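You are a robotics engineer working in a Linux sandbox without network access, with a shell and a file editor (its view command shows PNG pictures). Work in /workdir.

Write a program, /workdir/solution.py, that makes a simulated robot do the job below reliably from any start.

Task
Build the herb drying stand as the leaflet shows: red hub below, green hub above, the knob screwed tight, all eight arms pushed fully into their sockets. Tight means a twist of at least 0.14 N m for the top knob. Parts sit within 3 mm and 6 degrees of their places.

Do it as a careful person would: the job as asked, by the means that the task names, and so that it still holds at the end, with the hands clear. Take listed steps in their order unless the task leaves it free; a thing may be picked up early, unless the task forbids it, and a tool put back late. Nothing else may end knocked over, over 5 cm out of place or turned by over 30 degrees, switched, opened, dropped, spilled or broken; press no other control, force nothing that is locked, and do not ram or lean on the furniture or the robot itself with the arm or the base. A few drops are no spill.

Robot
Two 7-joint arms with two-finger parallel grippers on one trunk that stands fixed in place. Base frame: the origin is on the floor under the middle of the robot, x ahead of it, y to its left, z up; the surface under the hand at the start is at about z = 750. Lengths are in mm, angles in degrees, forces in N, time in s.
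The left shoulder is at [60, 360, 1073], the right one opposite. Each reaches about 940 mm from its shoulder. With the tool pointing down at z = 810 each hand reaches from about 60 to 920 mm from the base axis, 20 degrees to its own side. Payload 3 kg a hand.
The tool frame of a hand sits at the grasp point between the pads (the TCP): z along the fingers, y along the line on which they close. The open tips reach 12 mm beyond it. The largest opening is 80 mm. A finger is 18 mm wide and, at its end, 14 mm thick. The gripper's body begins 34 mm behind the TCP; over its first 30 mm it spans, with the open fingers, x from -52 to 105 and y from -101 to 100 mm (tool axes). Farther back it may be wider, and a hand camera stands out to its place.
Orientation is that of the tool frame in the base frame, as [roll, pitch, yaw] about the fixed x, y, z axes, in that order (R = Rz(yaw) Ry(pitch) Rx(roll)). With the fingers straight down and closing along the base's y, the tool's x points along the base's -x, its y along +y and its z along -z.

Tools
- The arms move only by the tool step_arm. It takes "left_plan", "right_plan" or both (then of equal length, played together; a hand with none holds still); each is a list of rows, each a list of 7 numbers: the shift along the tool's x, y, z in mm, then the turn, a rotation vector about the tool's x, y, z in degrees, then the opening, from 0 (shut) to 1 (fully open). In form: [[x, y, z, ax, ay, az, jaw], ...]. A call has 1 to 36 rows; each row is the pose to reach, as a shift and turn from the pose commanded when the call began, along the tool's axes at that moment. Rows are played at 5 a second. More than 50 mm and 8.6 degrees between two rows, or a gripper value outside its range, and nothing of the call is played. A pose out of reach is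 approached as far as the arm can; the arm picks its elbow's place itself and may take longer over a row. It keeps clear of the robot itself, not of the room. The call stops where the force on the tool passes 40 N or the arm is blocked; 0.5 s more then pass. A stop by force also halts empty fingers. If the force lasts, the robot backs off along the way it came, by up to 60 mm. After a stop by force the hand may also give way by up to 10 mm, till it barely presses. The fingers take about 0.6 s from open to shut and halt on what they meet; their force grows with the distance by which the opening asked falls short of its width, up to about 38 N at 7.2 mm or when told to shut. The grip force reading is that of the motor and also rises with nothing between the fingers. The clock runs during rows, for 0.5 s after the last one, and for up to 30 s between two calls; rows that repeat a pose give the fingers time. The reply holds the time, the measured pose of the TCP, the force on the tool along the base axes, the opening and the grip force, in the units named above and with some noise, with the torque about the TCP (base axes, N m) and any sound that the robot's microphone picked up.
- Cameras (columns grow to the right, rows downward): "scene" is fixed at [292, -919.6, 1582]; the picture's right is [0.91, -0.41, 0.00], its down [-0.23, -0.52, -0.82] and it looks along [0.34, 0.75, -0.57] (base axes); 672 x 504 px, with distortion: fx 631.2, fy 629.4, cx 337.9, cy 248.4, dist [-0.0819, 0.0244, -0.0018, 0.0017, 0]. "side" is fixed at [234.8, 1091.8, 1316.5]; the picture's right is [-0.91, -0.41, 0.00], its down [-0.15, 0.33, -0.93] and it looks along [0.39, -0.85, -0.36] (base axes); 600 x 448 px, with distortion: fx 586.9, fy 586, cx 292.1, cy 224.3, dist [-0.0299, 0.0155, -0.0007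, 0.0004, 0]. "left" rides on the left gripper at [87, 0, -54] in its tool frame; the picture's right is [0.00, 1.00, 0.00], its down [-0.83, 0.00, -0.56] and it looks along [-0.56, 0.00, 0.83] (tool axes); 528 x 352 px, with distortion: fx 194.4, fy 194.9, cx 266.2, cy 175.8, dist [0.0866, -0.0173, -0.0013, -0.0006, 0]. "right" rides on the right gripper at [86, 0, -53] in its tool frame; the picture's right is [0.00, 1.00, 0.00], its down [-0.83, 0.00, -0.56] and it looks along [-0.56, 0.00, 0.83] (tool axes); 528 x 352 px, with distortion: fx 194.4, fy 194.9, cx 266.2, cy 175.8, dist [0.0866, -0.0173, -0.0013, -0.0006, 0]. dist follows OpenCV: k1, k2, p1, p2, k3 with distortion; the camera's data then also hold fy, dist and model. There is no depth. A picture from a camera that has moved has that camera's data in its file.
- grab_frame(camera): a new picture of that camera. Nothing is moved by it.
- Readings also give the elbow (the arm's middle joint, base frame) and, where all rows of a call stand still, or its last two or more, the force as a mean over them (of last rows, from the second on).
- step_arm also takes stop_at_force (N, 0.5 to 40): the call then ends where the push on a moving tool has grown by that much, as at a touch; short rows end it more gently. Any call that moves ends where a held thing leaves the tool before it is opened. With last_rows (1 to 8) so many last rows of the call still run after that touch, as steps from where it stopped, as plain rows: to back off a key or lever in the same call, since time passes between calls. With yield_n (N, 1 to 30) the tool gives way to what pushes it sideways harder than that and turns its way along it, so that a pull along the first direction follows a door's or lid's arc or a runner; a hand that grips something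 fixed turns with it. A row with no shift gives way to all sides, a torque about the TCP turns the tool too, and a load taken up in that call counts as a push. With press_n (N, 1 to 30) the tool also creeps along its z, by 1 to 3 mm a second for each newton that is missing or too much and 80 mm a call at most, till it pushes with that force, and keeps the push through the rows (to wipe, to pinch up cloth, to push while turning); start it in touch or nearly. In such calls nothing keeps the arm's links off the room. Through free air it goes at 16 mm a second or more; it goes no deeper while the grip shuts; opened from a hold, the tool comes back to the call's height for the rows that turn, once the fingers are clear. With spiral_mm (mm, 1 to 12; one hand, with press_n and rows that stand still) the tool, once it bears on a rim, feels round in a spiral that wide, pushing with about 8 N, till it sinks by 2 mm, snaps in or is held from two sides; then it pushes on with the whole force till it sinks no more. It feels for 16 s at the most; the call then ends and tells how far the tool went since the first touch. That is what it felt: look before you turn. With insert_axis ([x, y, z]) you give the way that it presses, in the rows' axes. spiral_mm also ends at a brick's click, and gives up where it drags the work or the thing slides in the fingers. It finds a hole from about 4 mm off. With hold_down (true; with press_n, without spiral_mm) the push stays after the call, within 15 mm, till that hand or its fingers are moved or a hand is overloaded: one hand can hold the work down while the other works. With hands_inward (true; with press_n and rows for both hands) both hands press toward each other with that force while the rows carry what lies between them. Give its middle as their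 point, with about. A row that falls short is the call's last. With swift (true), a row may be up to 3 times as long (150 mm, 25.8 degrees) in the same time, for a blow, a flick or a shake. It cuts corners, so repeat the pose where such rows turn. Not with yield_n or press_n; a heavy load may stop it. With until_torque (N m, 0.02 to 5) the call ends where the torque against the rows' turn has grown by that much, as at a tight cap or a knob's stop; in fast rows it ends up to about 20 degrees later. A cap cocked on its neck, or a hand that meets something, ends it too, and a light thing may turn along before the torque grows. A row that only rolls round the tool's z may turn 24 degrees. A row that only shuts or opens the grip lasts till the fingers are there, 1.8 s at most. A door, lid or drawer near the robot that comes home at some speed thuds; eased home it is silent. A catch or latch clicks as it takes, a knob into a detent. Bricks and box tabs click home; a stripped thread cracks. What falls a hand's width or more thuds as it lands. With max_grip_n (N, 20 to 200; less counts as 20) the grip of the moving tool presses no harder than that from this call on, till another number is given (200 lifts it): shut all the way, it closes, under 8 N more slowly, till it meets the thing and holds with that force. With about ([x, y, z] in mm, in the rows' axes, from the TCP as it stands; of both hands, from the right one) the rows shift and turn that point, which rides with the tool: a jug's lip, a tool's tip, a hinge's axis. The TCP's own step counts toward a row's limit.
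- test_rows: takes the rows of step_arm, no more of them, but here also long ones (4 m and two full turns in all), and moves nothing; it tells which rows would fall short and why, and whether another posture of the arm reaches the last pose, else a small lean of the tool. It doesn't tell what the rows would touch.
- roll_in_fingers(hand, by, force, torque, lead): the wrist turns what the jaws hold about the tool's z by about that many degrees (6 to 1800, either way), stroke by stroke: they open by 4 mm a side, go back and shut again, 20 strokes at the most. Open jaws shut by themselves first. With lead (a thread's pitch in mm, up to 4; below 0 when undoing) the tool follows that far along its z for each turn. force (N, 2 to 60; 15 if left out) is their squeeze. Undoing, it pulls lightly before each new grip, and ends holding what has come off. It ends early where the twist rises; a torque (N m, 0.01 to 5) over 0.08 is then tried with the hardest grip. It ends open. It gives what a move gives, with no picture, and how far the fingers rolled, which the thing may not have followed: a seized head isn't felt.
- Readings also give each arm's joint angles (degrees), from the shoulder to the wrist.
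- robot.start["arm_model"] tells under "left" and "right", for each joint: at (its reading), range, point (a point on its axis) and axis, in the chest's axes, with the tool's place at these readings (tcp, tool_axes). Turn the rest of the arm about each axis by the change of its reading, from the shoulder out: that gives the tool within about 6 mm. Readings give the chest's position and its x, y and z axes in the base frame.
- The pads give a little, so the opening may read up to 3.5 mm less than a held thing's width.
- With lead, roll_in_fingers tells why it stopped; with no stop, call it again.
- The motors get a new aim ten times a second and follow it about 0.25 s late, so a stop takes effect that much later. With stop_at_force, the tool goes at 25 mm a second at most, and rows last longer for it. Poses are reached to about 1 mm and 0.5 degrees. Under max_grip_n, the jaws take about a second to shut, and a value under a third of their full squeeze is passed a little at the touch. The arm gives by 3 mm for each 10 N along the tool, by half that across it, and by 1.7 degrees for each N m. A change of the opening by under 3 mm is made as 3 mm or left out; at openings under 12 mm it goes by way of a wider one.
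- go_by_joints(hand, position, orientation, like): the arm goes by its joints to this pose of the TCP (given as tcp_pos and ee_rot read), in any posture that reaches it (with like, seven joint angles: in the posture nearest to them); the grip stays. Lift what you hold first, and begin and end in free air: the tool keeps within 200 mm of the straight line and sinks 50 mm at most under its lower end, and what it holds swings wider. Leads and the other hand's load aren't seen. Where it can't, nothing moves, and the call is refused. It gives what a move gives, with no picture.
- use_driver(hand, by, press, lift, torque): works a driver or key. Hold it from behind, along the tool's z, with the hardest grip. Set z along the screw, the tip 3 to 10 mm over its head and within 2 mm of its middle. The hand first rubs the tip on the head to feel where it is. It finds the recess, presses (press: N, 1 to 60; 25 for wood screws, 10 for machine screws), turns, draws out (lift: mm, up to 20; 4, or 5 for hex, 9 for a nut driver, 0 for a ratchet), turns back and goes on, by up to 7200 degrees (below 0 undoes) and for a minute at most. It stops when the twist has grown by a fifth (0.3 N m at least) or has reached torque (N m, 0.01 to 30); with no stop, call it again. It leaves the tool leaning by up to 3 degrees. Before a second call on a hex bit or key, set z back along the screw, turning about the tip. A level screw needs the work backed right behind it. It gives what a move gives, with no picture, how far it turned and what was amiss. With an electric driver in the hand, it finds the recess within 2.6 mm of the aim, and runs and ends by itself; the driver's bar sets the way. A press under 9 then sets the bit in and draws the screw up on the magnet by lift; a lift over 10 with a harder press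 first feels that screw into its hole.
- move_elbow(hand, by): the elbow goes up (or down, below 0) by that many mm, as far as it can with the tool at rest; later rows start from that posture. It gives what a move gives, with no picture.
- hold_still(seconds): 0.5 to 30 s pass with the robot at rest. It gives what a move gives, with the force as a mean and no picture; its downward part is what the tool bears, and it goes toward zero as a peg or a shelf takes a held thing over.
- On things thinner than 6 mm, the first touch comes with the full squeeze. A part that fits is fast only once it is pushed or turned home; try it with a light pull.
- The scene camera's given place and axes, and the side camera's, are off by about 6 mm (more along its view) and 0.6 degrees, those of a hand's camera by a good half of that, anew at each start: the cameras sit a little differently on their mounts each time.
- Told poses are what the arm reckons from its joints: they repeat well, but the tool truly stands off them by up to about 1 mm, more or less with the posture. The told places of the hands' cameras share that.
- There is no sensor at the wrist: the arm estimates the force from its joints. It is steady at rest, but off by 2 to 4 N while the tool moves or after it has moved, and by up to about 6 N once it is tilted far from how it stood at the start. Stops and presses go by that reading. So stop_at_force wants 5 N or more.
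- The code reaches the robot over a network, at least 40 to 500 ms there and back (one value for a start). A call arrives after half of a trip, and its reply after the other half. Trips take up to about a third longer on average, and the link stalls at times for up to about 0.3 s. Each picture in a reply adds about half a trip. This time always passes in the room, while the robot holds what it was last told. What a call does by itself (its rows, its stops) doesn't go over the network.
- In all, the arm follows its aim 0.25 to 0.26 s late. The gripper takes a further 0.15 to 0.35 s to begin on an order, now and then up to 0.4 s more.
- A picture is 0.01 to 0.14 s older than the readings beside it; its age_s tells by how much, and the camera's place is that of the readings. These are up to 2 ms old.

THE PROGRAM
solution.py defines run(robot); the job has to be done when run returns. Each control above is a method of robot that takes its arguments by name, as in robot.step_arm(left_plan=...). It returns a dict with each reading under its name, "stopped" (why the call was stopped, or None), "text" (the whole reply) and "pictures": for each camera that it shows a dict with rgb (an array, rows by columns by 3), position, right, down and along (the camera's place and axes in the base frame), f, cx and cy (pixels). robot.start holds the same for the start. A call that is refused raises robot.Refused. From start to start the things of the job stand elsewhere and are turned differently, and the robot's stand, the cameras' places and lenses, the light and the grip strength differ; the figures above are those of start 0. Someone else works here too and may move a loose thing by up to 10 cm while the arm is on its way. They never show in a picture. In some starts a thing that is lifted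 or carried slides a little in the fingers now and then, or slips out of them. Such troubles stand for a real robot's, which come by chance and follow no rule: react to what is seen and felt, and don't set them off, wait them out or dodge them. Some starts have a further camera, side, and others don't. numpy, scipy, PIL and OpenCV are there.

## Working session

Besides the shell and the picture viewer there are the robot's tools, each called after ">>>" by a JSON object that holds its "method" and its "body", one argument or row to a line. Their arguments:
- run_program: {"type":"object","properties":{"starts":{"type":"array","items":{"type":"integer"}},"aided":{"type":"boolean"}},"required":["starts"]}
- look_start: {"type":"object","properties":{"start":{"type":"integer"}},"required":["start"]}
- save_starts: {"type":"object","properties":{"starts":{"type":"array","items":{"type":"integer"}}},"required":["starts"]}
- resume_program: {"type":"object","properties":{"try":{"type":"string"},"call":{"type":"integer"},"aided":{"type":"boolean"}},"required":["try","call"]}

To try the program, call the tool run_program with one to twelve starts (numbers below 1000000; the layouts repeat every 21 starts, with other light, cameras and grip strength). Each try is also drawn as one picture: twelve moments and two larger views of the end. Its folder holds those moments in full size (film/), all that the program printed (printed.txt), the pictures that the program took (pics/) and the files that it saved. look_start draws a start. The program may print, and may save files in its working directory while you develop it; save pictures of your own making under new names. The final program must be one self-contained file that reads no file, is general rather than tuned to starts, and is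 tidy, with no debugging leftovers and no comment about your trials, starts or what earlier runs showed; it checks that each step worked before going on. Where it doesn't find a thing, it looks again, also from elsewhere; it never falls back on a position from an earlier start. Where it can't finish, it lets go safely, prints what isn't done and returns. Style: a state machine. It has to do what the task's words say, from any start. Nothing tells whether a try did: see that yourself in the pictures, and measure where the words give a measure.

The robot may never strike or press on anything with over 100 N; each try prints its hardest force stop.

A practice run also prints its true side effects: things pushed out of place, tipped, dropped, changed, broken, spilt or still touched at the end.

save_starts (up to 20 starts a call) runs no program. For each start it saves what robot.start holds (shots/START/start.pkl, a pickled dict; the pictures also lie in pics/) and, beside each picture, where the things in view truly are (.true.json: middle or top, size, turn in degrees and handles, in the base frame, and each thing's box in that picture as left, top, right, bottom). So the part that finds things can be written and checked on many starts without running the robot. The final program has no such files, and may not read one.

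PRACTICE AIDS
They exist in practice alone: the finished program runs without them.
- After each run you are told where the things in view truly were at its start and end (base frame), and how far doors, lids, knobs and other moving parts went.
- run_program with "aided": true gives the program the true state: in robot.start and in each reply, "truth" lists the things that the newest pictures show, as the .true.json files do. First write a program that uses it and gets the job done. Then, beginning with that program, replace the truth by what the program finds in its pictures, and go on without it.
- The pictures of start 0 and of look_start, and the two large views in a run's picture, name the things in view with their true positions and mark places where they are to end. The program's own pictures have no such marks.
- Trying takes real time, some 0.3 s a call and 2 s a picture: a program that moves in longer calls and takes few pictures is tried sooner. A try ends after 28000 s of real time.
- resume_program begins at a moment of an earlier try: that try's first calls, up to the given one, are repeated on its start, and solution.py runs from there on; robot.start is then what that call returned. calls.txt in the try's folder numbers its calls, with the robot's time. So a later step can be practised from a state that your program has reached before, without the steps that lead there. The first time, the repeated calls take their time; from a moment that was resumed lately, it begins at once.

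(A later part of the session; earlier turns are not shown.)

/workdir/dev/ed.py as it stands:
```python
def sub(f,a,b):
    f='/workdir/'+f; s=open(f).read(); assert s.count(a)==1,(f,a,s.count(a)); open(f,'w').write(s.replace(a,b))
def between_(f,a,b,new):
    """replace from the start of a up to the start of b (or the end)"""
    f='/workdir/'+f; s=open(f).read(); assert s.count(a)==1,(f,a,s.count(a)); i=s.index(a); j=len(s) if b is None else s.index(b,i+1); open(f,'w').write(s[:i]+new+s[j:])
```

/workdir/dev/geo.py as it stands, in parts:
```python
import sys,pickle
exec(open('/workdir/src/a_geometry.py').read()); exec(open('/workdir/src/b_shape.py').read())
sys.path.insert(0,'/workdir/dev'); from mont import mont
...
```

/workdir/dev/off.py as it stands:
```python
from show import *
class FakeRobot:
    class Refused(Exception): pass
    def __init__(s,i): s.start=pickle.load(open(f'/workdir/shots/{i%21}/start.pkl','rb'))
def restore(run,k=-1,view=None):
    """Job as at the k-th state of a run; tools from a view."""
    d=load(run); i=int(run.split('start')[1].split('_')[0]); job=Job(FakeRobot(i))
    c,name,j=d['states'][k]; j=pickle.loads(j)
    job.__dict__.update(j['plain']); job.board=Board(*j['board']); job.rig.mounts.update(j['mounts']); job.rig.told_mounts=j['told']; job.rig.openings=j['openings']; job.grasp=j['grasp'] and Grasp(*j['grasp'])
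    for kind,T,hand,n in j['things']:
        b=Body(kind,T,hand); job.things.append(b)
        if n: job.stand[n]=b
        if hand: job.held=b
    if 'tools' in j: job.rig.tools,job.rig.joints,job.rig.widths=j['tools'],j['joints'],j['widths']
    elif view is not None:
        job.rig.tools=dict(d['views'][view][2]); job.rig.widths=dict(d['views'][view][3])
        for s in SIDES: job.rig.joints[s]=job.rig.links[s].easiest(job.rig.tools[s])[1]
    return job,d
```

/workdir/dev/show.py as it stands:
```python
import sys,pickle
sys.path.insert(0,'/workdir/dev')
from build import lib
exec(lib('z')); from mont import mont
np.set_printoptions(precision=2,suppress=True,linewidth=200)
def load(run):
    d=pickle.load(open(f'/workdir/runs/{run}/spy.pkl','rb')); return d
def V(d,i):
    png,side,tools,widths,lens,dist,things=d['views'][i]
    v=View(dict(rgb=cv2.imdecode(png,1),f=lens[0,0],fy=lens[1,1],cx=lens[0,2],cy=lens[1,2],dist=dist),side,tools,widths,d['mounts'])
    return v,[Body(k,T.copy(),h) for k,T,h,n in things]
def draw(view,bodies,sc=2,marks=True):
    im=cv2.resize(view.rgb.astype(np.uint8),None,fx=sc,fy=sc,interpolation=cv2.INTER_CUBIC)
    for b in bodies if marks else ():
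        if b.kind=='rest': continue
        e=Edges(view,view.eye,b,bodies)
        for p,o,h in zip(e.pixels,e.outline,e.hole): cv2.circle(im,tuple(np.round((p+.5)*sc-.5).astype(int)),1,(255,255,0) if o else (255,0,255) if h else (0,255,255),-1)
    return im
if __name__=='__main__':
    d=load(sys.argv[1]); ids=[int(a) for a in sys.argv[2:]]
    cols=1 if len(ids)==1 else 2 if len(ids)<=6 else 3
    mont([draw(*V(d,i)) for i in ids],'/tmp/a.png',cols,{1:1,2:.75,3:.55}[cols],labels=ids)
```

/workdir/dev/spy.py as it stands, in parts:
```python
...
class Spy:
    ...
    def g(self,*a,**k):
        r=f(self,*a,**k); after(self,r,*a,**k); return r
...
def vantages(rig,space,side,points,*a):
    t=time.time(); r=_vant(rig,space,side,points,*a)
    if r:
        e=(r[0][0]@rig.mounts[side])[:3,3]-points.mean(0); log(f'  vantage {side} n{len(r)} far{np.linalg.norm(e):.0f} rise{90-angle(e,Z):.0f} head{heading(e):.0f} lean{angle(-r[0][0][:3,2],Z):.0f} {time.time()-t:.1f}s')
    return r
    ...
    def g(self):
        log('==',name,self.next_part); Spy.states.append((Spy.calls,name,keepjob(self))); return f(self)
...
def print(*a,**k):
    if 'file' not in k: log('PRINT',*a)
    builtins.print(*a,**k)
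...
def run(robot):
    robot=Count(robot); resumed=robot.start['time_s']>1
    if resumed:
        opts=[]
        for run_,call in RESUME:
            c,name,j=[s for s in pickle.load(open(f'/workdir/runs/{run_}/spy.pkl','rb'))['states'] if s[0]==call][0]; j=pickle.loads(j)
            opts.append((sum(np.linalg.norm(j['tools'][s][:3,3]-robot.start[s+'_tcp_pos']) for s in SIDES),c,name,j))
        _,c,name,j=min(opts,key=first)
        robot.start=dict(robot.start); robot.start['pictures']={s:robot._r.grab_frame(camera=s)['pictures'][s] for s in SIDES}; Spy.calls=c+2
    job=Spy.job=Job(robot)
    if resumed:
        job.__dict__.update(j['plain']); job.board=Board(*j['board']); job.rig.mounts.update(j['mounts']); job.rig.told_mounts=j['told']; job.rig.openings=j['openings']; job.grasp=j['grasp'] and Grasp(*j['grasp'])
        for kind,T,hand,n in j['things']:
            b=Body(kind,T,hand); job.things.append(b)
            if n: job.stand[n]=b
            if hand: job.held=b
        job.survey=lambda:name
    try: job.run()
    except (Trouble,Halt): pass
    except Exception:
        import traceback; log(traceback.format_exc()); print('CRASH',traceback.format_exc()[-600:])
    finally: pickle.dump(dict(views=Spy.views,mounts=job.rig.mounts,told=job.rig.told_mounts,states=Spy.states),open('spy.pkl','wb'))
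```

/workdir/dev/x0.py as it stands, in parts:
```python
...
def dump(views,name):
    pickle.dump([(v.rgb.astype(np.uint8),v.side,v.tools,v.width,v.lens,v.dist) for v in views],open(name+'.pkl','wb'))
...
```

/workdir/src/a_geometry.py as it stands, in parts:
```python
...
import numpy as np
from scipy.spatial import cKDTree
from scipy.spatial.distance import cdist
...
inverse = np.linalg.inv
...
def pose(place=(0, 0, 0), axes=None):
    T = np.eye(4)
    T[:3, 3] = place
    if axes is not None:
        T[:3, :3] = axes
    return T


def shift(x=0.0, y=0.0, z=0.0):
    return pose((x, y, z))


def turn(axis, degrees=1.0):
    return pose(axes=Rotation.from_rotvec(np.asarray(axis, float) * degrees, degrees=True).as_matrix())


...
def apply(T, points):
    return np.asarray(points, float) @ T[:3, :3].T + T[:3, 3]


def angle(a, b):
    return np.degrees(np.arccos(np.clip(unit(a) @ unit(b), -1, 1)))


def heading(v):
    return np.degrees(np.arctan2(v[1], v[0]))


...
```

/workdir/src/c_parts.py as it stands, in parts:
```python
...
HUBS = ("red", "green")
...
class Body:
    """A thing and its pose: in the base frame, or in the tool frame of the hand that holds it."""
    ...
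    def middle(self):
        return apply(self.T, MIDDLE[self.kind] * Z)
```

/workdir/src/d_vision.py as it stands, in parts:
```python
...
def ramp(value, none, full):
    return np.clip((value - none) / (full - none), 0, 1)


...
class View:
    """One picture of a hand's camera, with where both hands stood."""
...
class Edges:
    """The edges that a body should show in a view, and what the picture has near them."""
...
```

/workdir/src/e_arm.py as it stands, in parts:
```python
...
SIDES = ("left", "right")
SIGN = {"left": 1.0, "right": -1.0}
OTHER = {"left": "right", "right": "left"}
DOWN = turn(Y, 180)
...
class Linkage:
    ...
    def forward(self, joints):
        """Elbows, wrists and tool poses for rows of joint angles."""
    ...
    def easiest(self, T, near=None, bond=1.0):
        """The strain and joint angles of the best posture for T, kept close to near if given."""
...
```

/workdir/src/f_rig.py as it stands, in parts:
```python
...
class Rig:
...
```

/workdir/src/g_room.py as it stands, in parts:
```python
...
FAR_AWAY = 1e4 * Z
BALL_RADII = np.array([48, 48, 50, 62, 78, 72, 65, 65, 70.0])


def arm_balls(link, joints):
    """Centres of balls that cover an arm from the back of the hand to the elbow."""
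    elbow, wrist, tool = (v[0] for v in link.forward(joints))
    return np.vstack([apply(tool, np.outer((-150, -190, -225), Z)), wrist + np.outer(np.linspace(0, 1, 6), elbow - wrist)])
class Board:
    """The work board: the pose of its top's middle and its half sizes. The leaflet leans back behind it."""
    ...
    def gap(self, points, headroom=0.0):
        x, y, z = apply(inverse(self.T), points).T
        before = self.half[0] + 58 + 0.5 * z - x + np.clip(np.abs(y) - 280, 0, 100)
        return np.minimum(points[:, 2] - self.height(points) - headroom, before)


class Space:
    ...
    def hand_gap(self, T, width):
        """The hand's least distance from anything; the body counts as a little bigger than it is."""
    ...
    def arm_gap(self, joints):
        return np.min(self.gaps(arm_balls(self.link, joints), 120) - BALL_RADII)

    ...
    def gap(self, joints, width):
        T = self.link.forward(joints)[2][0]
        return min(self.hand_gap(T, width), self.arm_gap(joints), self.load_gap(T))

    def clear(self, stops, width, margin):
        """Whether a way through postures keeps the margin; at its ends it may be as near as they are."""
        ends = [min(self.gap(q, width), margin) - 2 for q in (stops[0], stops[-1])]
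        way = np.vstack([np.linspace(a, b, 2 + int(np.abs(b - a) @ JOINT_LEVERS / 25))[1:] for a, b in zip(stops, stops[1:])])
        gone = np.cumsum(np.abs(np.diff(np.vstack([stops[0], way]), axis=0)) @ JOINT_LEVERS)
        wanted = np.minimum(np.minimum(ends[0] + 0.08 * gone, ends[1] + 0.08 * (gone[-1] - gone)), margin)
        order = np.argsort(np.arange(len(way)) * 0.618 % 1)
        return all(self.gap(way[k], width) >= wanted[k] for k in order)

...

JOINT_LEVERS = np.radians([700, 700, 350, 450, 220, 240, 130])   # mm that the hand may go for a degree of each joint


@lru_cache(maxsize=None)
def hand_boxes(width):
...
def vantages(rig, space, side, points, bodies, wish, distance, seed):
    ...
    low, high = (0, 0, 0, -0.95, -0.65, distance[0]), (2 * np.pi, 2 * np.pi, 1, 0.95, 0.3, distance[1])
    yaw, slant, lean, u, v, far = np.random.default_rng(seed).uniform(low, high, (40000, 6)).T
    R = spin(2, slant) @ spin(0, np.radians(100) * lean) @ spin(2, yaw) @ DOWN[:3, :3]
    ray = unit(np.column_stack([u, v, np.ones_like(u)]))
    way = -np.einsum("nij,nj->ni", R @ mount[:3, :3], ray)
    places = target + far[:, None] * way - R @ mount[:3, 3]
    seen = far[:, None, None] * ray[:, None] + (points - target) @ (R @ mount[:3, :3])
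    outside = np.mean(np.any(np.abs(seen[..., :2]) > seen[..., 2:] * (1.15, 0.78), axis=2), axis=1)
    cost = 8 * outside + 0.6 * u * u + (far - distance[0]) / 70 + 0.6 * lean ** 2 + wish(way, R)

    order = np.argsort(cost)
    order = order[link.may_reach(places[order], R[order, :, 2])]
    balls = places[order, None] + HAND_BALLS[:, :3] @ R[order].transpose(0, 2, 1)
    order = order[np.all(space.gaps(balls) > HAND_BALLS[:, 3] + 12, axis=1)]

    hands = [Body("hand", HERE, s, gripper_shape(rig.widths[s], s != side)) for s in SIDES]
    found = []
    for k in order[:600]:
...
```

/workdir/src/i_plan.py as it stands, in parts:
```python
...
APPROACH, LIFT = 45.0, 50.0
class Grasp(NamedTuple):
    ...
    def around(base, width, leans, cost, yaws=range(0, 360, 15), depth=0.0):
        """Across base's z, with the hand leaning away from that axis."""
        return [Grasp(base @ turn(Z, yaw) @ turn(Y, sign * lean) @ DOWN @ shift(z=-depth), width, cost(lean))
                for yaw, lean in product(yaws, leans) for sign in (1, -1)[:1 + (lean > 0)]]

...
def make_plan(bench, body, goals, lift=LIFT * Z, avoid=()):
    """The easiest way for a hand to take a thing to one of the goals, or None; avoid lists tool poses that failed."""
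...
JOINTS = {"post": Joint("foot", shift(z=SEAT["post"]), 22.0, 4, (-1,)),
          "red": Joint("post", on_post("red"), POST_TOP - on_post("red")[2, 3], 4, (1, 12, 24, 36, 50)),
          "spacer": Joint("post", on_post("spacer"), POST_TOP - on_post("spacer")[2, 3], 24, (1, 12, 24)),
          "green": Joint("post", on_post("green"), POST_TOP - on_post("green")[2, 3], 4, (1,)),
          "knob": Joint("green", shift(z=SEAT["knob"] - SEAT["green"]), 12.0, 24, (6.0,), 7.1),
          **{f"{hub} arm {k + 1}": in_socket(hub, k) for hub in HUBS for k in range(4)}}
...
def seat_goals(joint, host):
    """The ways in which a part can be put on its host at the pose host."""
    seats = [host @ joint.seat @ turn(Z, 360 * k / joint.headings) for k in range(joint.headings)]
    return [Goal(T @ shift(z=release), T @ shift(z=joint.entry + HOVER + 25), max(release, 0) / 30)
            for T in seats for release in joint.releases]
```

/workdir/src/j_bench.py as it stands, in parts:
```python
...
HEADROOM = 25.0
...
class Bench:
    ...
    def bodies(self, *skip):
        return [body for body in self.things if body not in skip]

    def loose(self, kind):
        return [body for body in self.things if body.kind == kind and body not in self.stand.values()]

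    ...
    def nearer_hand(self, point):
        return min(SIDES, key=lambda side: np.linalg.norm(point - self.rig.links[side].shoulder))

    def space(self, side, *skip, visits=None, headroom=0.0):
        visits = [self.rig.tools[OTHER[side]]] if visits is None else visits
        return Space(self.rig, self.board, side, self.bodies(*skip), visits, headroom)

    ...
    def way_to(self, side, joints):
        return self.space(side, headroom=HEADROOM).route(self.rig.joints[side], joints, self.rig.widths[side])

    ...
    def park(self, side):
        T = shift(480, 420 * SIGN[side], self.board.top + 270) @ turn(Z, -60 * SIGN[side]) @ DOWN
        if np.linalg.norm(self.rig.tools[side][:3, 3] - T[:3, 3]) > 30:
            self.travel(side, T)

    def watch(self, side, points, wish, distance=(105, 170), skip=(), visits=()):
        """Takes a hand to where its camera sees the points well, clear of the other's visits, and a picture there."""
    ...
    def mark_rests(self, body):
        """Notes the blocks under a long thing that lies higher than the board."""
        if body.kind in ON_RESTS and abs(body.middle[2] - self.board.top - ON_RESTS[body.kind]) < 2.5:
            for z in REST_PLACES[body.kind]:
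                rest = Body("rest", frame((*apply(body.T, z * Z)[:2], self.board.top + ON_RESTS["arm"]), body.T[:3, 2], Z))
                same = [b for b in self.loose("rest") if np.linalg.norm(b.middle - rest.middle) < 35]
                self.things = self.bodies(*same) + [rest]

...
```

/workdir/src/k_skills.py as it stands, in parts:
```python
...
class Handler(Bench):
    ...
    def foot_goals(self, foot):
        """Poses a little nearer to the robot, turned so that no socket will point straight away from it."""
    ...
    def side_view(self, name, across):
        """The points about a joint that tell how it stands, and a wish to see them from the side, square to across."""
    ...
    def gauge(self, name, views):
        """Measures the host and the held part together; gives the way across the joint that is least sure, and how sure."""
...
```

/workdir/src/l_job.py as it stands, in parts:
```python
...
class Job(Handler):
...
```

View /tmp/a.png

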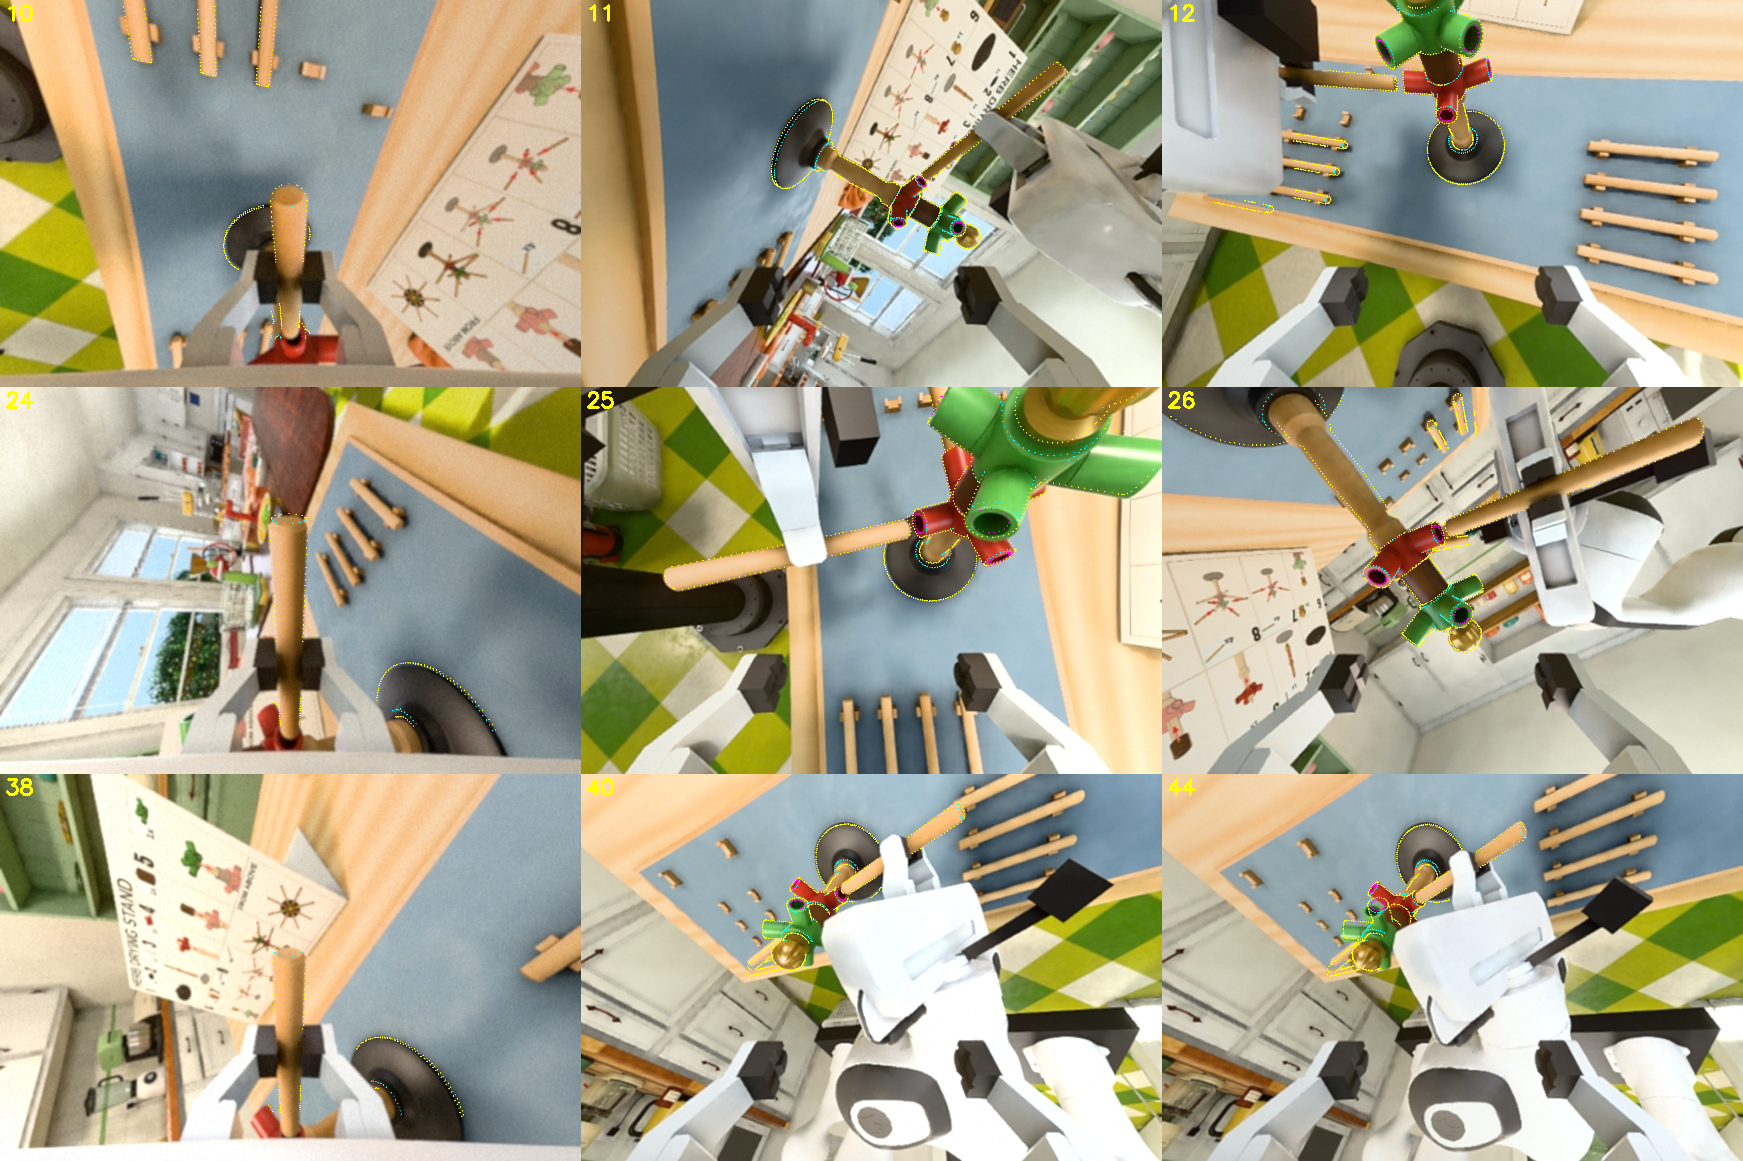

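```bash
cd /workdir && cat > /tmp/e.py <<'EOF'
import sys; sys.path.insert(0,'/workdir/dev')
from ed import *
between_('src/i_plan.py','    return [grasp for z, depth in product((50, 65, 80, 95)','def relabelled','''    found = []
    for z, depth in product((45, 57, 70, 85), (3, 7.3)):
        found += around(shift(z=z), 11.1, range(40, 121, 10), lambda lean: ((lean - 75) / 45) ** 2 + 2 * (depth > 5), depth=depth)
    return [grasp._replace(cost=grasp.cost + 4 * blindness(grasp.T)) for grasp in found]


def blindness(tool):
    """How badly the camera of a hand that holds an arm sees the socket before the arm's end, from 0 to 1."""
    camera, mouth = np.array([87.0, 0, -54]), -13 * Z
    x, _, z = apply(inverse(tool), mouth) - camera
    bearing = np.degrees(np.arctan2(-x, z))
    return max(ramp(bearing, 60, 72), ramp(bearing, 4, -6), ramp(angle(apply(tool, camera) - mouth, Z), 28, 12))


''')
EOF
python3 /tmp/e.py && cat > dev/t8.py <<'EOF'
"""Offline: plan all eight arms for a layout, and predict the doubt."""
from off import *
import time
def fake_search(self,span): return np.zeros(len(self.points)),np.where(self.outline|self.hole,0.7,0.3)
Edges.search=fake_search
def look(rig,side):
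    p=rig.robot.start['pictures'][side]
    return View(p,side,dict(rig.tools),dict(rig.widths),rig.mounts)
Rig.look=look
def put(job,side,T,q=None):
    rig=job.rig; rig.tools[side]=T; rig.joints[side]=rig.links[side].easiest(T,rig.joints[side],0.12)[1] if q is None else q
def follow(self,side,way,T): put(self,side,T,way[-1])
Bench.follow=follow
def grip(self,o,**k): self.openings.update(o); self.widths.update(o)
Rig.grip=grip
def layout(fy):
    job=Job(FakeRobot(0)); job.board=Board(shift(740,fy,759),(150,420))
    foot=Body('foot',shift(790,fy,759)); job.things=[foot]
    for x in (632,678,724,770):
        for s in (1,-1):
            b=Body('arm',shift(x,fy+245*s,773)@turn(X,90)@shift(z=-65)); job.things.append(b); job.mark_rests(b)
    foot.T=make_plan(job,foot,job.foot_goals(foot),lift=0*Z).goal.T
    job.stand['foot']=foot
    for n in ('post','red','spacer','green','knob'):
        j=JOINTS[n]; b=Body(n,job.stand[j.host].T@j.seat); job.stand[n]=b; job.things.append(b)
    return job
if __name__=='__main__':
  for fy in map(float,sys.argv[1:]):
    job=layout(fy); rig=job.rig; print('fy',fy,job.stand['foot'].T[:3,3],round(heading(job.stand['foot'].T[:3,0])))
    for s in SIDES: job.park(s)
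    for hub in HUBS:
      names=sorted([n for n in JOINTS if JOINTS[n].host==hub and 'arm' in n],key=lambda n:-(job.stand[hub].T@JOINTS[n].seat)[0,3])
      for name in names:
        t=time.time(); joint=JOINTS[name]; seat=job.stand[hub].T@joint.seat
        goals=seat_goals(joint,job.stand[hub].T); choices=job.loose('arm')
        sides=[[b for b in choices if job.nearer_hand(b.middle)==side] for side in SIDES]
        plans=[(make_plan(job,body,goals),body) for group in sides for body in sorted(group,key=lambda b:-b.middle[0])[:1]]
        p,body=min(plans,key=lambda o:o[0].cost if o[0] else np.inf)
        if p is None: print('  ',name,round(heading(seat[:3,2])),'NONE'); body.T=seat; job.stand[name]=body; continue
        G=p.grasp.T; cam=apply(G,[87,0,-54])
        txt=f'  {name:12s} b{heading(seat[:3,2]):4.0f} {p.side:5s} from{body.middle[:2].round()} c{p.cost:.1f} blind{blindness(G):.1f} lean{angle(-G[:3,2],Z):.0f} z{G[2,3]:.0f} {"in " if G[2,0]<0 else "out"} tilt{angle(-(p.T@G)[:3,2],Z):.0f}/{angle(-(p.goal.T@G)[:3,2],Z):.0f} {time.time()-t:.0f}s'
        side,helper=p.side,OTHER[p.side]
        job.park(helper); body.T,body.hand,job.held,job.grasp=inverse(G),side,body,p.grasp; rig.widths[side]=11; 
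        S=p.goal.T@shift(z=2)
        put(job,side,S@shift(z=joint.entry+8)@G)
        views=[rig.look(side)]; unsure,doubt=job.gauge(name,views); txt+=f' doubt {doubt:.2f}'
        visits=[p.goal.T@G,p.goal.T@G@shift(z=-APPROACH)]
        try:
          for _ in range(2):
            views.append(job.watch(helper,*job.side_view(name,unsure),(105,260),(job.stand[hub],body),visits))
            unsure,doubt=job.gauge(name,views); txt+=f' {doubt:.2f}'
            if doubt<0.25: break
        except Trouble as e: txt+=str(e)
        print(txt,flush=True)
        put(job,side,visits[1]); body.T,body.hand,job.held=seat,None,None; job.stand[name]=body; rig.widths[side]=30
        try: job.park(helper); job.park(side)
        except Trouble as e: print(e)
EOF
cd dev; (OMP_NUM_THREADS=1 python3 t8.py 50 0 > /tmp/o1 2>&1 & OMP_NUM_THREADS=1 python3 t8.py -100 -150 > /tmp/o2 2>&1; wait); cat /tmp/o1 /tmp/o2
```

```text
fy 50.0 [750.  50. 759.] 19
  red arm 1    b  19 left  from[770. 295.] c1.0 blind0.0 lean80 z71 in  tilt10/59 8s doubt 0.89 0.24
  red arm 4    b -71 left  from[724. 295.] c1.0 blind0.0 lean80 z71 in  tilt10/59 9s doubt 0.89 0.24
  red arm 2    b 109 left  from[678. 295.] c1.2 blind0.0 lean80 z71 in  tilt10/59 9s doubt 0.89 0.30 0.22
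  red arm 3    b-161 right from[ 770. -195.] c2.2 blind0.0 lean80 z71 in  tilt10/102 11s doubt 0.90 0.14
  green arm 4  b -26 right from[ 724. -195.] c1.4 blind0.0 lean80 z46 in  tilt10/30 15s doubt 0.95 0.21
  green arm 1  b  64 left  from[632. 295.] c0.4 blind0.0 lean80 z71 in  tilt10/30 13s doubt 0.89 0.23
  green arm 3  b-116 right from[ 678. -195.] c1.3 blind0.0 lean80 z71 in  tilt10/30 5s doubt 0.89 0.15
no free way for the left hand
Traceback (most recent call last):
  File "/workdir/dev/t8.py", line 43, in <module>
    job.park(helper); body.T,body.hand,job.held,job.grasp=inverse(G),side,body,p.grasp; rig.widths[side]=11;
    ~~~~~~~~^^^^^^^^
  File "<string>", line 1350, in park
  File "<string>", line 1321, in travel
show.Trouble: no free way for the left hand
fy -100.0 [ 750. -100.  759.] 19
  red arm 1    b  19 left  from[770. 145.] c4.5 blind0.0 lean90 z57 in  tilt0/76 13s doubt 0.75 0.13
  red arm 4    b -71 right from[ 770. -345.] c2.0 blind0.0 lean80 z71 in  tilt10/59 13s doubt 0.89 0.25
  red arm 2    b 109 left  from[724. 145.] c1.3 blind0.0 lean80 z58 in  tilt10/73 10s doubt 0.95 0.26 0.18
  red arm 3    b-161 right from[ 724. -345.] c1.3 blind0.0 lean80 z58 in  tilt10/102 12s doubt 0.94 0.17
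  green arm 4  b -26 right from[ 678. -345.] c0.5 blind0.0 lean80 z71 in  tilt10/30 12s doubt 0.89 0.21
  green arm 1  b  64 left  from[678. 145.] c0.5 blind0.0 lean80 z71 in  tilt10/30 9s doubt 0.89 0.24
  green arm 3  b-116 left  from[632. 145.] c0.6 blind0.0 lean80 z71 in  tilt10/30 9s doubt 0.89 0.27 0.21
  green arm 2  b 154 right from[ 632. -345.] c0.7 blind0.0 lean80 z71 in  tilt10/30 3s doubt 0.89 0.26 0.17
fy -150.0 [ 750. -150.  759.] -19
  red arm 1    b -19 right from[ 770. -395.] c0.8 blind0.0 lean80 z71 in  tilt10/59 7s doubt 0.89 0.29 0.17
  red arm 2    b  71 right from[ 724. -395.] c1.1 blind0.0 lean80 z71 in  tilt10/59 7s doubt 0.89 0.23
  red arm 4    b-109 right from[ 678. -395.] c1.3 blind0.0 lean80 z71 in  tilt10/59 8s doubt 0.89 0.38 0.23
  red arm 3    b 161 right from[ 632. -395.] c2.2 blind0.0 lean60 z72 in  tilt30/44 12s doubt 1.46no place for the left hand to look from
   green arm 1 26 NONE
  green arm 4  b -64 right from[724.  95.] c1.8 blind0.0 lean70 z71 in  tilt20/5 6s doubt 1.19 0.17
  green arm 2  b 116 left  from[678.  95.] c1.3 blind0.0 lean80 z71 in  tilt10/30 5s doubt 0.89 0.25
  green arm 3  b-154 left  from[632.  95.] c0.7 blind0.0 lean80 z71 in  tilt10/30 5s doubt 0.89 0.20
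```

```bash
cd /workdir/dev && cat > /tmp/e.py <<'EOF'
import sys; sys.path.insert(0,'/workdir/dev')
from ed import *
sub('dev/t8.py','''        except Trouble as e: txt+=str(e)''','''        except Trouble as e: txt+=str(e); dump(job,name+'w')''')
sub('dev/t8.py','''        except Trouble as e: print(e)''','''        except Trouble as e: print(e); dump(job,name+'p')''')
sub('dev/t8.py','def layout(fy):','''def dump(job,tag):
    r=job.rig; pickle.dump((fy,[(b.kind,b.T,b.hand,next((n for n,x in job.stand.items() if x is b),None)) for b in job.things],r.tools,r.joints,r.widths),open(f'/tmp/d_{fy:.0f}_{tag.replace(" ","")}.pkl','wb'))
def undump(f):
    fy,things,tools,joints,widths=pickle.load(open(f,'rb')); job=Job(FakeRobot(0)); job.board=Board(shift(740,fy,759),(150,420)); r=job.rig; r.tools,r.joints,r.widths=tools,joints,widths
    for kind,T,hand,n in things:
        b=Body(kind,T,hand); job.things.append(b)
        if n: job.stand[n]=b
        if hand: job.held=b
    return job
def layout(fy):''')
EOF
python3 /tmp/e.py; (OMP_NUM_THREADS=1 python3 t8.py 50 > /tmp/o1 2>&1 & OMP_NUM_THREADS=1 python3 t8.py -150 > /tmp/o2 2>&1; wait); ls /tmp/d_*
```

```text
/tmp/d_-150_redarm3w.pkl
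/tmp/d_50_greenarm3p.pkl
```

```bash
cd /workdir/dev && cat > /tmp/t.py <<'EOF'
import sys; sys.path.insert(0,'/workdir/dev')
from t8 import *
job=undump('/tmp/d_50_greenarm3p.pkl'); r=job.rig
for s in SIDES:
    sp=job.space(s,headroom=HEADROOM); print(s,r.tools[s][:3,3],r.tools[s][:3,2],r.joints[s],r.widths[s],sp.hand_gap(r.tools[s],r.widths[s]),sp.arm_gap(r.joints[s]))
s='left'; T=shift(480, 420 * SIGN[s], job.board.top + 270) @ turn(Z, -60 * SIGN[s]) @ DOWN
sp=job.space(s,headroom=HEADROOM)
for bond in (0.12,1.5,0):
    q=r.links[s].easiest(T,r.joints[s],bond)[1]; print(q,[round(sp.gap(x,80)) for x in np.linspace(r.joints[s],q,15)])
    for off in ((0,0,60),(-40,0,120),(-110,40,80)):
        a=r.links[s].easiest(shift(*off)@r.tools[s],r.joints[s],4)[1]
        print('  ',off,a,None if a is None else [round(sp.gap(x,80)) for x in np.linspace(r.joints[s],a,10)])
print()
job=undump('/tmp/d_-150_redarm3w.pkl'); r=job.rig
for s in SIDES:
    sp=job.space(s,headroom=HEADROOM); print(s,r.tools[s][:3,3],r.tools[s][:3,2],r.joints[s],r.widths[s],sp.hand_gap(r.tools[s],r.widths[s]),sp.arm_gap(r.joints[s]))
unsure,doubt=job.gauge('red arm 3',[r.look('right')]); print(unsure)
pts,wish=job.side_view('red arm 3',unsure)
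sp=job.space('left',headroom=HEADROOM)
for T,q in vantages(r,sp,'left',pts,job.bodies(job.held,job.stand['red']),wish,(105,260),3): print(T[:3,3],T[:3,2],q,sp.gap(q,80),job.way_to('left',q) is not None)
EOF
OMP_NUM_THREADS=1 python3 /tmp/t.py
```

```text
left [611.21 -68.98 903.38] [ 0.96  0.26 -0.06] [  54.66   40.94   -3.33  104.42 -105.98   72.96   26.5 ] 30 23.39621891067395 61.763678498125756
right [ 691.89  -15.23 1018.92] [ 0.42 -0.26 -0.87] [  18.19   28.84   19.03   91.6   -44.7    56.61 -192.5 ] 30 31.220431687343215 61.763678498125756
[  2.26 -18.61 -10.17 144.92  -4.02  53.48 -65.  ] [23, 18, -14, -30, -21, -13, 0, 9, 32, 50, 50, 50, 50, 50, 50]
   (0, 0, 60) [  54.94   33.67   -3.87  107.18 -104.97   71.53   22.  ] [23, 30, 29, 24, 20, 17, 14, 11, 8, 6]
   (-40, 0, 120) [  49.6    23.69    5.86  114.17 -104.18   76.13   17.5 ] [23, 32, 27, 25, 23, 21, 21, 26, 17, 4]
   (-110, 40, 80) [  61.96   18.99   -2.57  127.77 -100.6    78.34   26.5 ] [23, 34, 44, 50, 50, 50, 50, 50, 49, 44]
[ 40.87 -26.86 -47.22 144.01 -23.24  57.21 -50.  ] [23, 14, -19, -29, -32, -25, -10, -3, 17, 50, 50, 50, 50, 50, 50]
   (0, 0, 60) [  54.94   33.67   -3.87  107.18 -104.97   71.53   22.  ] [23, 30, 29, 24, 20, 17, 14, 11, 8, 6]
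   (-40, 0, 120) [  49.6    23.69    5.86  114.17 -104.18   76.13   17.5 ] [23, 32, 27, 25, 23, 21, 21, 26, 17, 4]
   (-110, 40, 80) [  61.96   18.99   -2.57  127.77 -100.6    78.34   26.5 ] [23, 34, 44, 50, 50, 50, 50, 50, 49, 44]
[ -7.67 -18.32  -0.46 144.95  -0.18  53.37 -68.  ] [23, 17, -13, -26, -19, -13, 0, 8, 34, 50, 50, 50, 50, 50, 50]
   (0, 0, 60) [  54.94   33.67   -3.87  107.18 -104.97   71.53   22.  ] [23, 30, 29, 24, 20, 17, 14, 11, 8, 6]
   (-40, 0, 120) [  49.6    23.69    5.86  114.17 -104.18   76.13   17.5 ] [23, 32, 27, 25, 23, 21, 21, 26, 17, 4]
   (-110, 40, 80) [  61.96   18.99   -2.57  127.77 -100.6    78.34   26.5 ] [23, 34, 44, 50, 50, 50, 50, 50, 49, 44]

left [ 480.  420. 1029.] [ 0. -0. -1.] [ -7.67 -18.32  -0.46 144.95  -0.18  53.37 -68.  ] 79.9 50.0 302.3121281927548
right [ 641.91 -110.84  930.7 ] [ 0.11 -0.68 -0.72] [  34.11   34.95   -0.12   91.82  -39.73   78.66 -128.  ] 11 19.766348385309954 206.84077596719567
[0.4  0.61 0.68]
[ 540.31 -186.19  969.2 ] [ 0.73  0.68 -0.02] [  72.42   63.1   -11.73   58.46  -69.93  101.31 -128.  ] 40.97592108837375 False
[ 534.87 -169.41  902.23] [ 0.74  0.64 -0.19] [ 65.34  58.92  -1.    68.62 -71.02  94.92 -62.  ] 39.29764728494729 False
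[ 591.39 -249.6   932.77] [ 0.94  0.31 -0.13] [ 68.43  61.84 -11.29  62.61 -80.12  73.26 -77.  ] 29.061867168822374 False
[ 566.07 -136.48  936.95] [ 0.81  0.58 -0.  ] [  63.19   52.94   -1.75   79.78  -83.41   94.68 -111.5 ] 23.986276889163484 False
[ 563.32 -120.97  934.34] [0.68 0.72 0.14] [ 70.76  63.2  -13.63  68.29 -73.72 103.44 -80.  ] 31.731717898821245 False
[ 564.01 -212.28  921.47] [ 0.74  0.61 -0.28] [  67.41   67.35   -7.96   49.7   -62.61   91.26 -101.  ] 33.30312289160614 False
```

```bash
cd /workdir && cat > /tmp/e.py <<'EOF'
import sys; sys.path.insert(0,'/workdir/dev')
from ed import *
between_('src/g_room.py','    def clear(self, stops, width, margin):','JOINT_LEVERS = ','''    def clear(self, start, goal, width, margin):
        """Whether the way from posture to posture keeps the margin; at its ends it may be as near as they are."""
        ends = [min(self.gap(joints, width), margin) - 2 for joints in (start, goal)]
        length = np.abs(goal - start) @ JOINT_LEVERS
        shares = np.linspace(0, 1, 3 + int(length / 25))[1:-1]
        wanted = np.minimum(np.minimum(ends[0] + 0.08 * length * shares, ends[1] + 0.08 * length * (1 - shares)), margin)
        order = np.argsort(np.arange(len(shares)) * 0.618 % 1)
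        return all(self.gap(start + shares[k] * (goal - start), width) >= wanted[k] for k in order)

    def detours(self, joints):
        """Postures near to one, with the tool drawn back, raised or taken toward its own shoulder."""
        T, aside = self.link.forward(joints)[2][0], np.sign(self.link.shoulder[1])
        offsets = [-60 * T[:3, 2], -140 * T[:3, 2]] + [np.array(offset) * (1, aside, 1) for offset in DETOURS]
        found = [self.link.easiest(pose(offset) @ T, joints, 4.0)[1] for offset in offsets]
        return [joints for joints in found if joints is not None]

    def route(self, start, goal, width):
        """Postures through which the joints take the arm clear of everything to goal, or None."""
        if self.clear(start, goal, width, MARGINS[0]):
            return [goal]
        detours = [q for joints in (start, (start + goal) / 2, goal) for q in self.detours(joints)]
        for margin in MARGINS:
            stops = np.array([start, goal] + [q for q in detours if self.gap(q, width) > margin])
            lengths = cdist(stops * JOINT_LEVERS, stops * JOINT_LEVERS, "cityblock") + 100
            clear = lru_cache(maxsize=None)(lambda a, b: self.clear(stops[a], stops[b], width, margin))
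            for _ in range(120):
                after = dijkstra(lengths, indices=1, return_predecessors=True)[1]
                way = [0]
                while after[way[-1]] >= 0:
                    way.append(after[way[-1]])
                if way[-1] != 1:
                    break
                blocked = next((leg for leg in zip(way, way[1:]) if not clear(*leg)), None)
                if blocked is None:
                    return list(stops[way[1:]])
                lengths[blocked] = lengths[blocked[::-1]] = np.inf
        return None


''')
sub('src/g_room.py','''JOINT_LEVERS = np.radians([700, 700, 350, 450, 220, 240, 130])   # mm that the hand may go for a degree of each joint


''','')
sub('src/g_room.py','''BALL_RADII = np.array([48, 48, 50, 62, 78, 72, 65, 65, 70.0])
''','''BALL_RADII = np.array([48, 48, 50, 62, 78, 72, 65, 65, 70.0])
JOINT_LEVERS = np.radians([700, 700, 350, 450, 220, 240, 130])   # mm that the hand may go for a degree of each joint
MARGINS = 28, 14
DETOURS = ((0, 0, 60), (-40, 0, 120), (-110, 40, 80), (-90, 0, 200), (-30, 110, 90), (-120, 130, 10), (0, 200, 40),
           (-200, 100, 160), (-180, 0, 280))
''')
sub('src/a_geometry.py','from scipy.spatial import cKDTree','from scipy.sparse.csgraph import dijkstra\nfrom scipy.spatial import cKDTree')
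sub('src/g_room.py','''    cost = 8 * outside + 0.6 * u * u + (far - distance[0]) / 70 + 0.6 * lean ** 2 + wish(way, R)
''','''    crossed = ramp(SIGN[side] * (rig.tools[OTHER[side]][1, 3] - places[:, 1] + 100 * R[:, 1, 2]), -40, 120)
    cost = 8 * outside + 3 * crossed + 0.6 * u * u + (far - distance[0]) / 70 + 0.6 * lean ** 2 + wish(way, R)
''')
sub('dev/t8.py','''        p,body=min(plans,key=lambda o:o[0].cost if o[0] else np.inf)''','''        p,body=min(plans,key=lambda o:o[0].cost+2*ramp(-SIGN[job.nearer_hand(o[1].middle)]*seat[1,2],-.3,.3) if o[0] else np.inf)''')
sub('dev/t8.py','job.nearer_hand(b.middle)==side]','(b.middle[1]-fy)*SIGN[side]>0]')
sub('dev/t8.py','-SIGN[job.nearer_hand(o[1].middle)]','-np.sign(o[1].middle[1]-fy)')
EOF
python3 /tmp/e.py; cd dev; rm /tmp/d_*; time (OMP_NUM_THREADS=1 python3 t8.py 50 0 -50 > /tmp/o1 2>&1 & OMP_NUM_THREADS=1 python3 t8.py -150 -100 > /tmp/o2 2>&1; wait); cat /tmp/o1 /tmp/o2
```

```text
fy 50.0 [750.  50. 759.] 19
  red arm 1    b  19 left  from[770. 295.] c1.0 blind0.0 lean80 z71 in  tilt10/59 10s doubt 0.89 0.24
  red arm 4    b -71 right from[ 770. -195.] c1.9 blind0.0 lean80 z71 in  tilt10/59 9s doubt 0.89 0.27 0.19
  red arm 2    b 109 left  from[724. 295.] c1.2 blind0.0 lean80 z71 in  tilt10/59 10s doubt 0.89 0.29 0.22
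  red arm 3    b-161 right from[ 724. -195.] c2.2 blind0.0 lean80 z71 in  tilt10/102 12s doubt 0.90 0.22
  green arm 4  b -26 right from[ 678. -195.] c1.4 blind0.0 lean80 z46 in  tilt10/30 13s doubt 0.95 0.24
  green arm 1  b  64 left  from[678. 295.] c0.4 blind0.0 lean80 z71 in  tilt10/30 13s doubt 0.89 0.29 0.17
  green arm 3  b-116 right from[ 632. -195.] c1.3 blind0.0 lean80 z71 in  tilt10/30 8s doubt 0.89 0.27 0.20
  green arm 2  b 154 left  from[632. 295.] c0.8 blind0.0 lean80 z71 in  tilt10/30 5s doubt 0.89 0.21
fy 0.0 [752.41  13.68 759.  ] 19
  red arm 1    b  19 left  from[770. 245.] c1.3 blind0.0 lean80 z58 in  tilt10/73 9s doubt 0.95 0.24
  red arm 4    b -71 right from[ 770. -245.] c2.2 blind0.0 lean60 z72 in  tilt30/44 9s doubt 1.46 0.26 0.18
  red arm 2    b 109 left  from[724. 245.] c1.2 blind0.0 lean80 z71 in  tilt10/59 8s doubt 0.89 0.35 0.22
  red arm 3    b-161 right from[ 724. -245.] c1.3 blind0.0 lean80 z71 in  tilt10/102 9s doubt 0.90 0.22
  green arm 4  b -26 right from[ 678. -245.] c1.1 blind0.0 lean80 z46 in  tilt10/30 9s doubt 0.95 0.26 0.18
  green arm 1  b  64 left  from[678. 245.] c0.4 blind0.0 lean80 z71 in  tilt10/30 9s doubt 0.89 0.26 0.18
  green arm 3  b-116 right from[ 632. -245.] c1.4 blind0.0 lean80 z71 in  tilt10/30 9s doubt 0.89 0.27 0.19
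  green arm 2  b 154 left  from[632. 245.] c0.8 blind0.0 lean80 z71 in  tilt10/30 5s doubt 0.89 0.19
fy -50.0 [750. -50. 759.] 19
  red arm 1    b  19 left  from[770. 195.] c1.8 blind0.0 lean80 z58 in  tilt10/59 9s doubt 0.94 0.16
  red arm 4    b -71 right from[ 770. -295.] c2.2 blind0.0 lean60 z72 in  tilt30/44 11s doubt 1.46 0.24
  red arm 2    b 109 left  from[724. 195.] c1.2 blind0.0 lean80 z71 in  tilt10/59 9s doubt 0.89 0.28 0.17
  red arm 3    b-161 right from[ 724. -295.] c1.3 blind0.0 lean80 z58 in  tilt10/102 12s doubt 0.94 0.17
  green arm 4  b -26 right from[ 678. -295.] c0.7 blind0.0 lean80 z71 in  tilt10/30 10s doubt 0.89 0.25
  green arm 1  b  64 left  from[678. 195.] c0.4 blind0.0 lean80 z71 in  tilt10/30 6s doubt 0.89 0.24
  green arm 3  b-116 right from[ 632. -295.] c1.7 blind0.0 lean80 z71 in  tilt10/30 7s doubt 0.89 0.22
  green arm 2  b 154 left  from[632. 195.] c0.9 blind0.0 lean80 z71 in  tilt10/30 4s doubt 0.89 0.30 0.20
fy -150.0 [ 750. -150.  759.] -19
  red arm 1    b -19 right from[ 770. -395.] c0.8 blind0.0 lean80 z71 in  tilt10/59 10s doubt 0.89 0.29 0.17
  red arm 2    b  71 left  from[770.  95.] c1.7 blind0.0 lean80 z71 in  tilt10/59 9s doubt 0.89 0.28 0.20
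  red arm 4    b-109 right from[ 724. -395.] c1.3 blind0.0 lean80 z71 in  tilt10/59 9s doubt 0.89 0.35 0.27
  red arm 3    b 161 left  from[724.  95.] c3.5 blind0.0 lean60 z72 in  tilt30/44 15s doubt 1.46 0.28 0.22
  green arm 1  b  26 right from[678.  95.] c5.8 blind1.0 lean100 z84 out tilt10/29 18s doubt 2.54 0.89 0.36
  green arm 4  b -64 right from[ 678. -395.] c0.4 blind0.0 lean80 z71 in  tilt10/30 11s doubt 0.89 0.26 0.17
  green arm 2  b 116 right from[632.  95.] c0.7 blind0.0 lean80 z71 in  tilt10/30 8s doubt 0.89 0.18
  green arm 3  b-154 right from[ 632. -395.] c0.7 blind0.0 lean80 z71 in  tilt10/30 4s doubt 0.89 0.29 0.20
fy -100.0 [ 750. -100.  759.] 19
  red arm 1    b  19 left  from[770. 145.] c4.5 blind0.0 lean90 z57 in  tilt0/76 9s doubt 0.75 0.13
  red arm 4    b -71 right from[ 770. -345.] c2.0 blind0.0 lean80 z71 in  tilt10/59 10s doubt 0.89 0.25
  red arm 2    b 109 left  from[724. 145.] c1.3 blind0.0 lean80 z58 in  tilt10/73 7s doubt 0.95 0.24
  red arm 3    b-161 right from[ 724. -345.] c1.3 blind0.0 lean80 z58 in  tilt10/102 10s doubt 0.94 0.15
  green arm 4  b -26 right from[ 678. -345.] c0.5 blind0.0 lean80 z71 in  tilt10/30 9s doubt 0.89 0.27 0.18
  green arm 1  b  64 left  from[678. 145.] c0.5 blind0.0 lean80 z71 in  tilt10/30 6s doubt 0.89 0.24
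  green arm 3  b-116 right from[ 632. -345.] c2.0 blind0.0 lean80 z71 in  tilt10/30 8s doubt 0.89 0.22
  green arm 2  b 154 left  from[632. 145.] c0.9 blind0.0 lean80 z71 in  tilt10/30 3s doubt 0.89 0.24
real	5m20.432s
user	8m50.150s
sys	0m3.271s
```

```bash
cd /workdir/dev && cat > t9.py <<'EOF'
from t8 import *
import t8
for fy in map(float,sys.argv[1:]):
  job=layout(fy); base={n:b.T.copy() for n,b in job.stand.items()}; F=base['foot']; h0=heading(F[:3,0])
  for th in range(-30,31,6):
    M=shift(750,fy,759)@turn(Z,th)@inverse(F)
    for n,b in job.stand.items(): b.T=M@base[n]
    txt=f'fy{fy:.0f} th{th:4d}'
    for name in ('red arm 1','green arm 1','green arm 4'):
        joint=JOINTS[name]; goals=seat_goals(joint,job.stand[joint.host].T); txt+=f' | {name[0]}{heading((job.stand[joint.host].T@joint.seat)[:3,2]):4.0f}'
        for side in SIDES:
            body=[b for b in job.loose('arm') if (b.middle[1]-fy)*SIGN[side]>0][1]
            S=t8.SIDES; g=make_plan.__globals__; g['SIDES']=(side,); p=make_plan(job,body,goals); g['SIDES']=S
            txt+=f' {side[0]} '+(f'{p.cost:4.1f}{"B" if blindness(p.grasp.T)>.5 else " "}' if p else ' --  ')
    print(txt,flush=True)
EOF
time (OMP_NUM_THREADS=1 python3 t9.py -150 -50 > /tmp/o1 2>&1 & OMP_NUM_THREADS=1 python3 t9.py -100 0 > /tmp/o2 2>&1; wait); cat /tmp/o1 /tmp/o2
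```

```text
Still running in the background as job /tmp/bash_jobs.1000/65af1b2fea08 (pid 4553).
```

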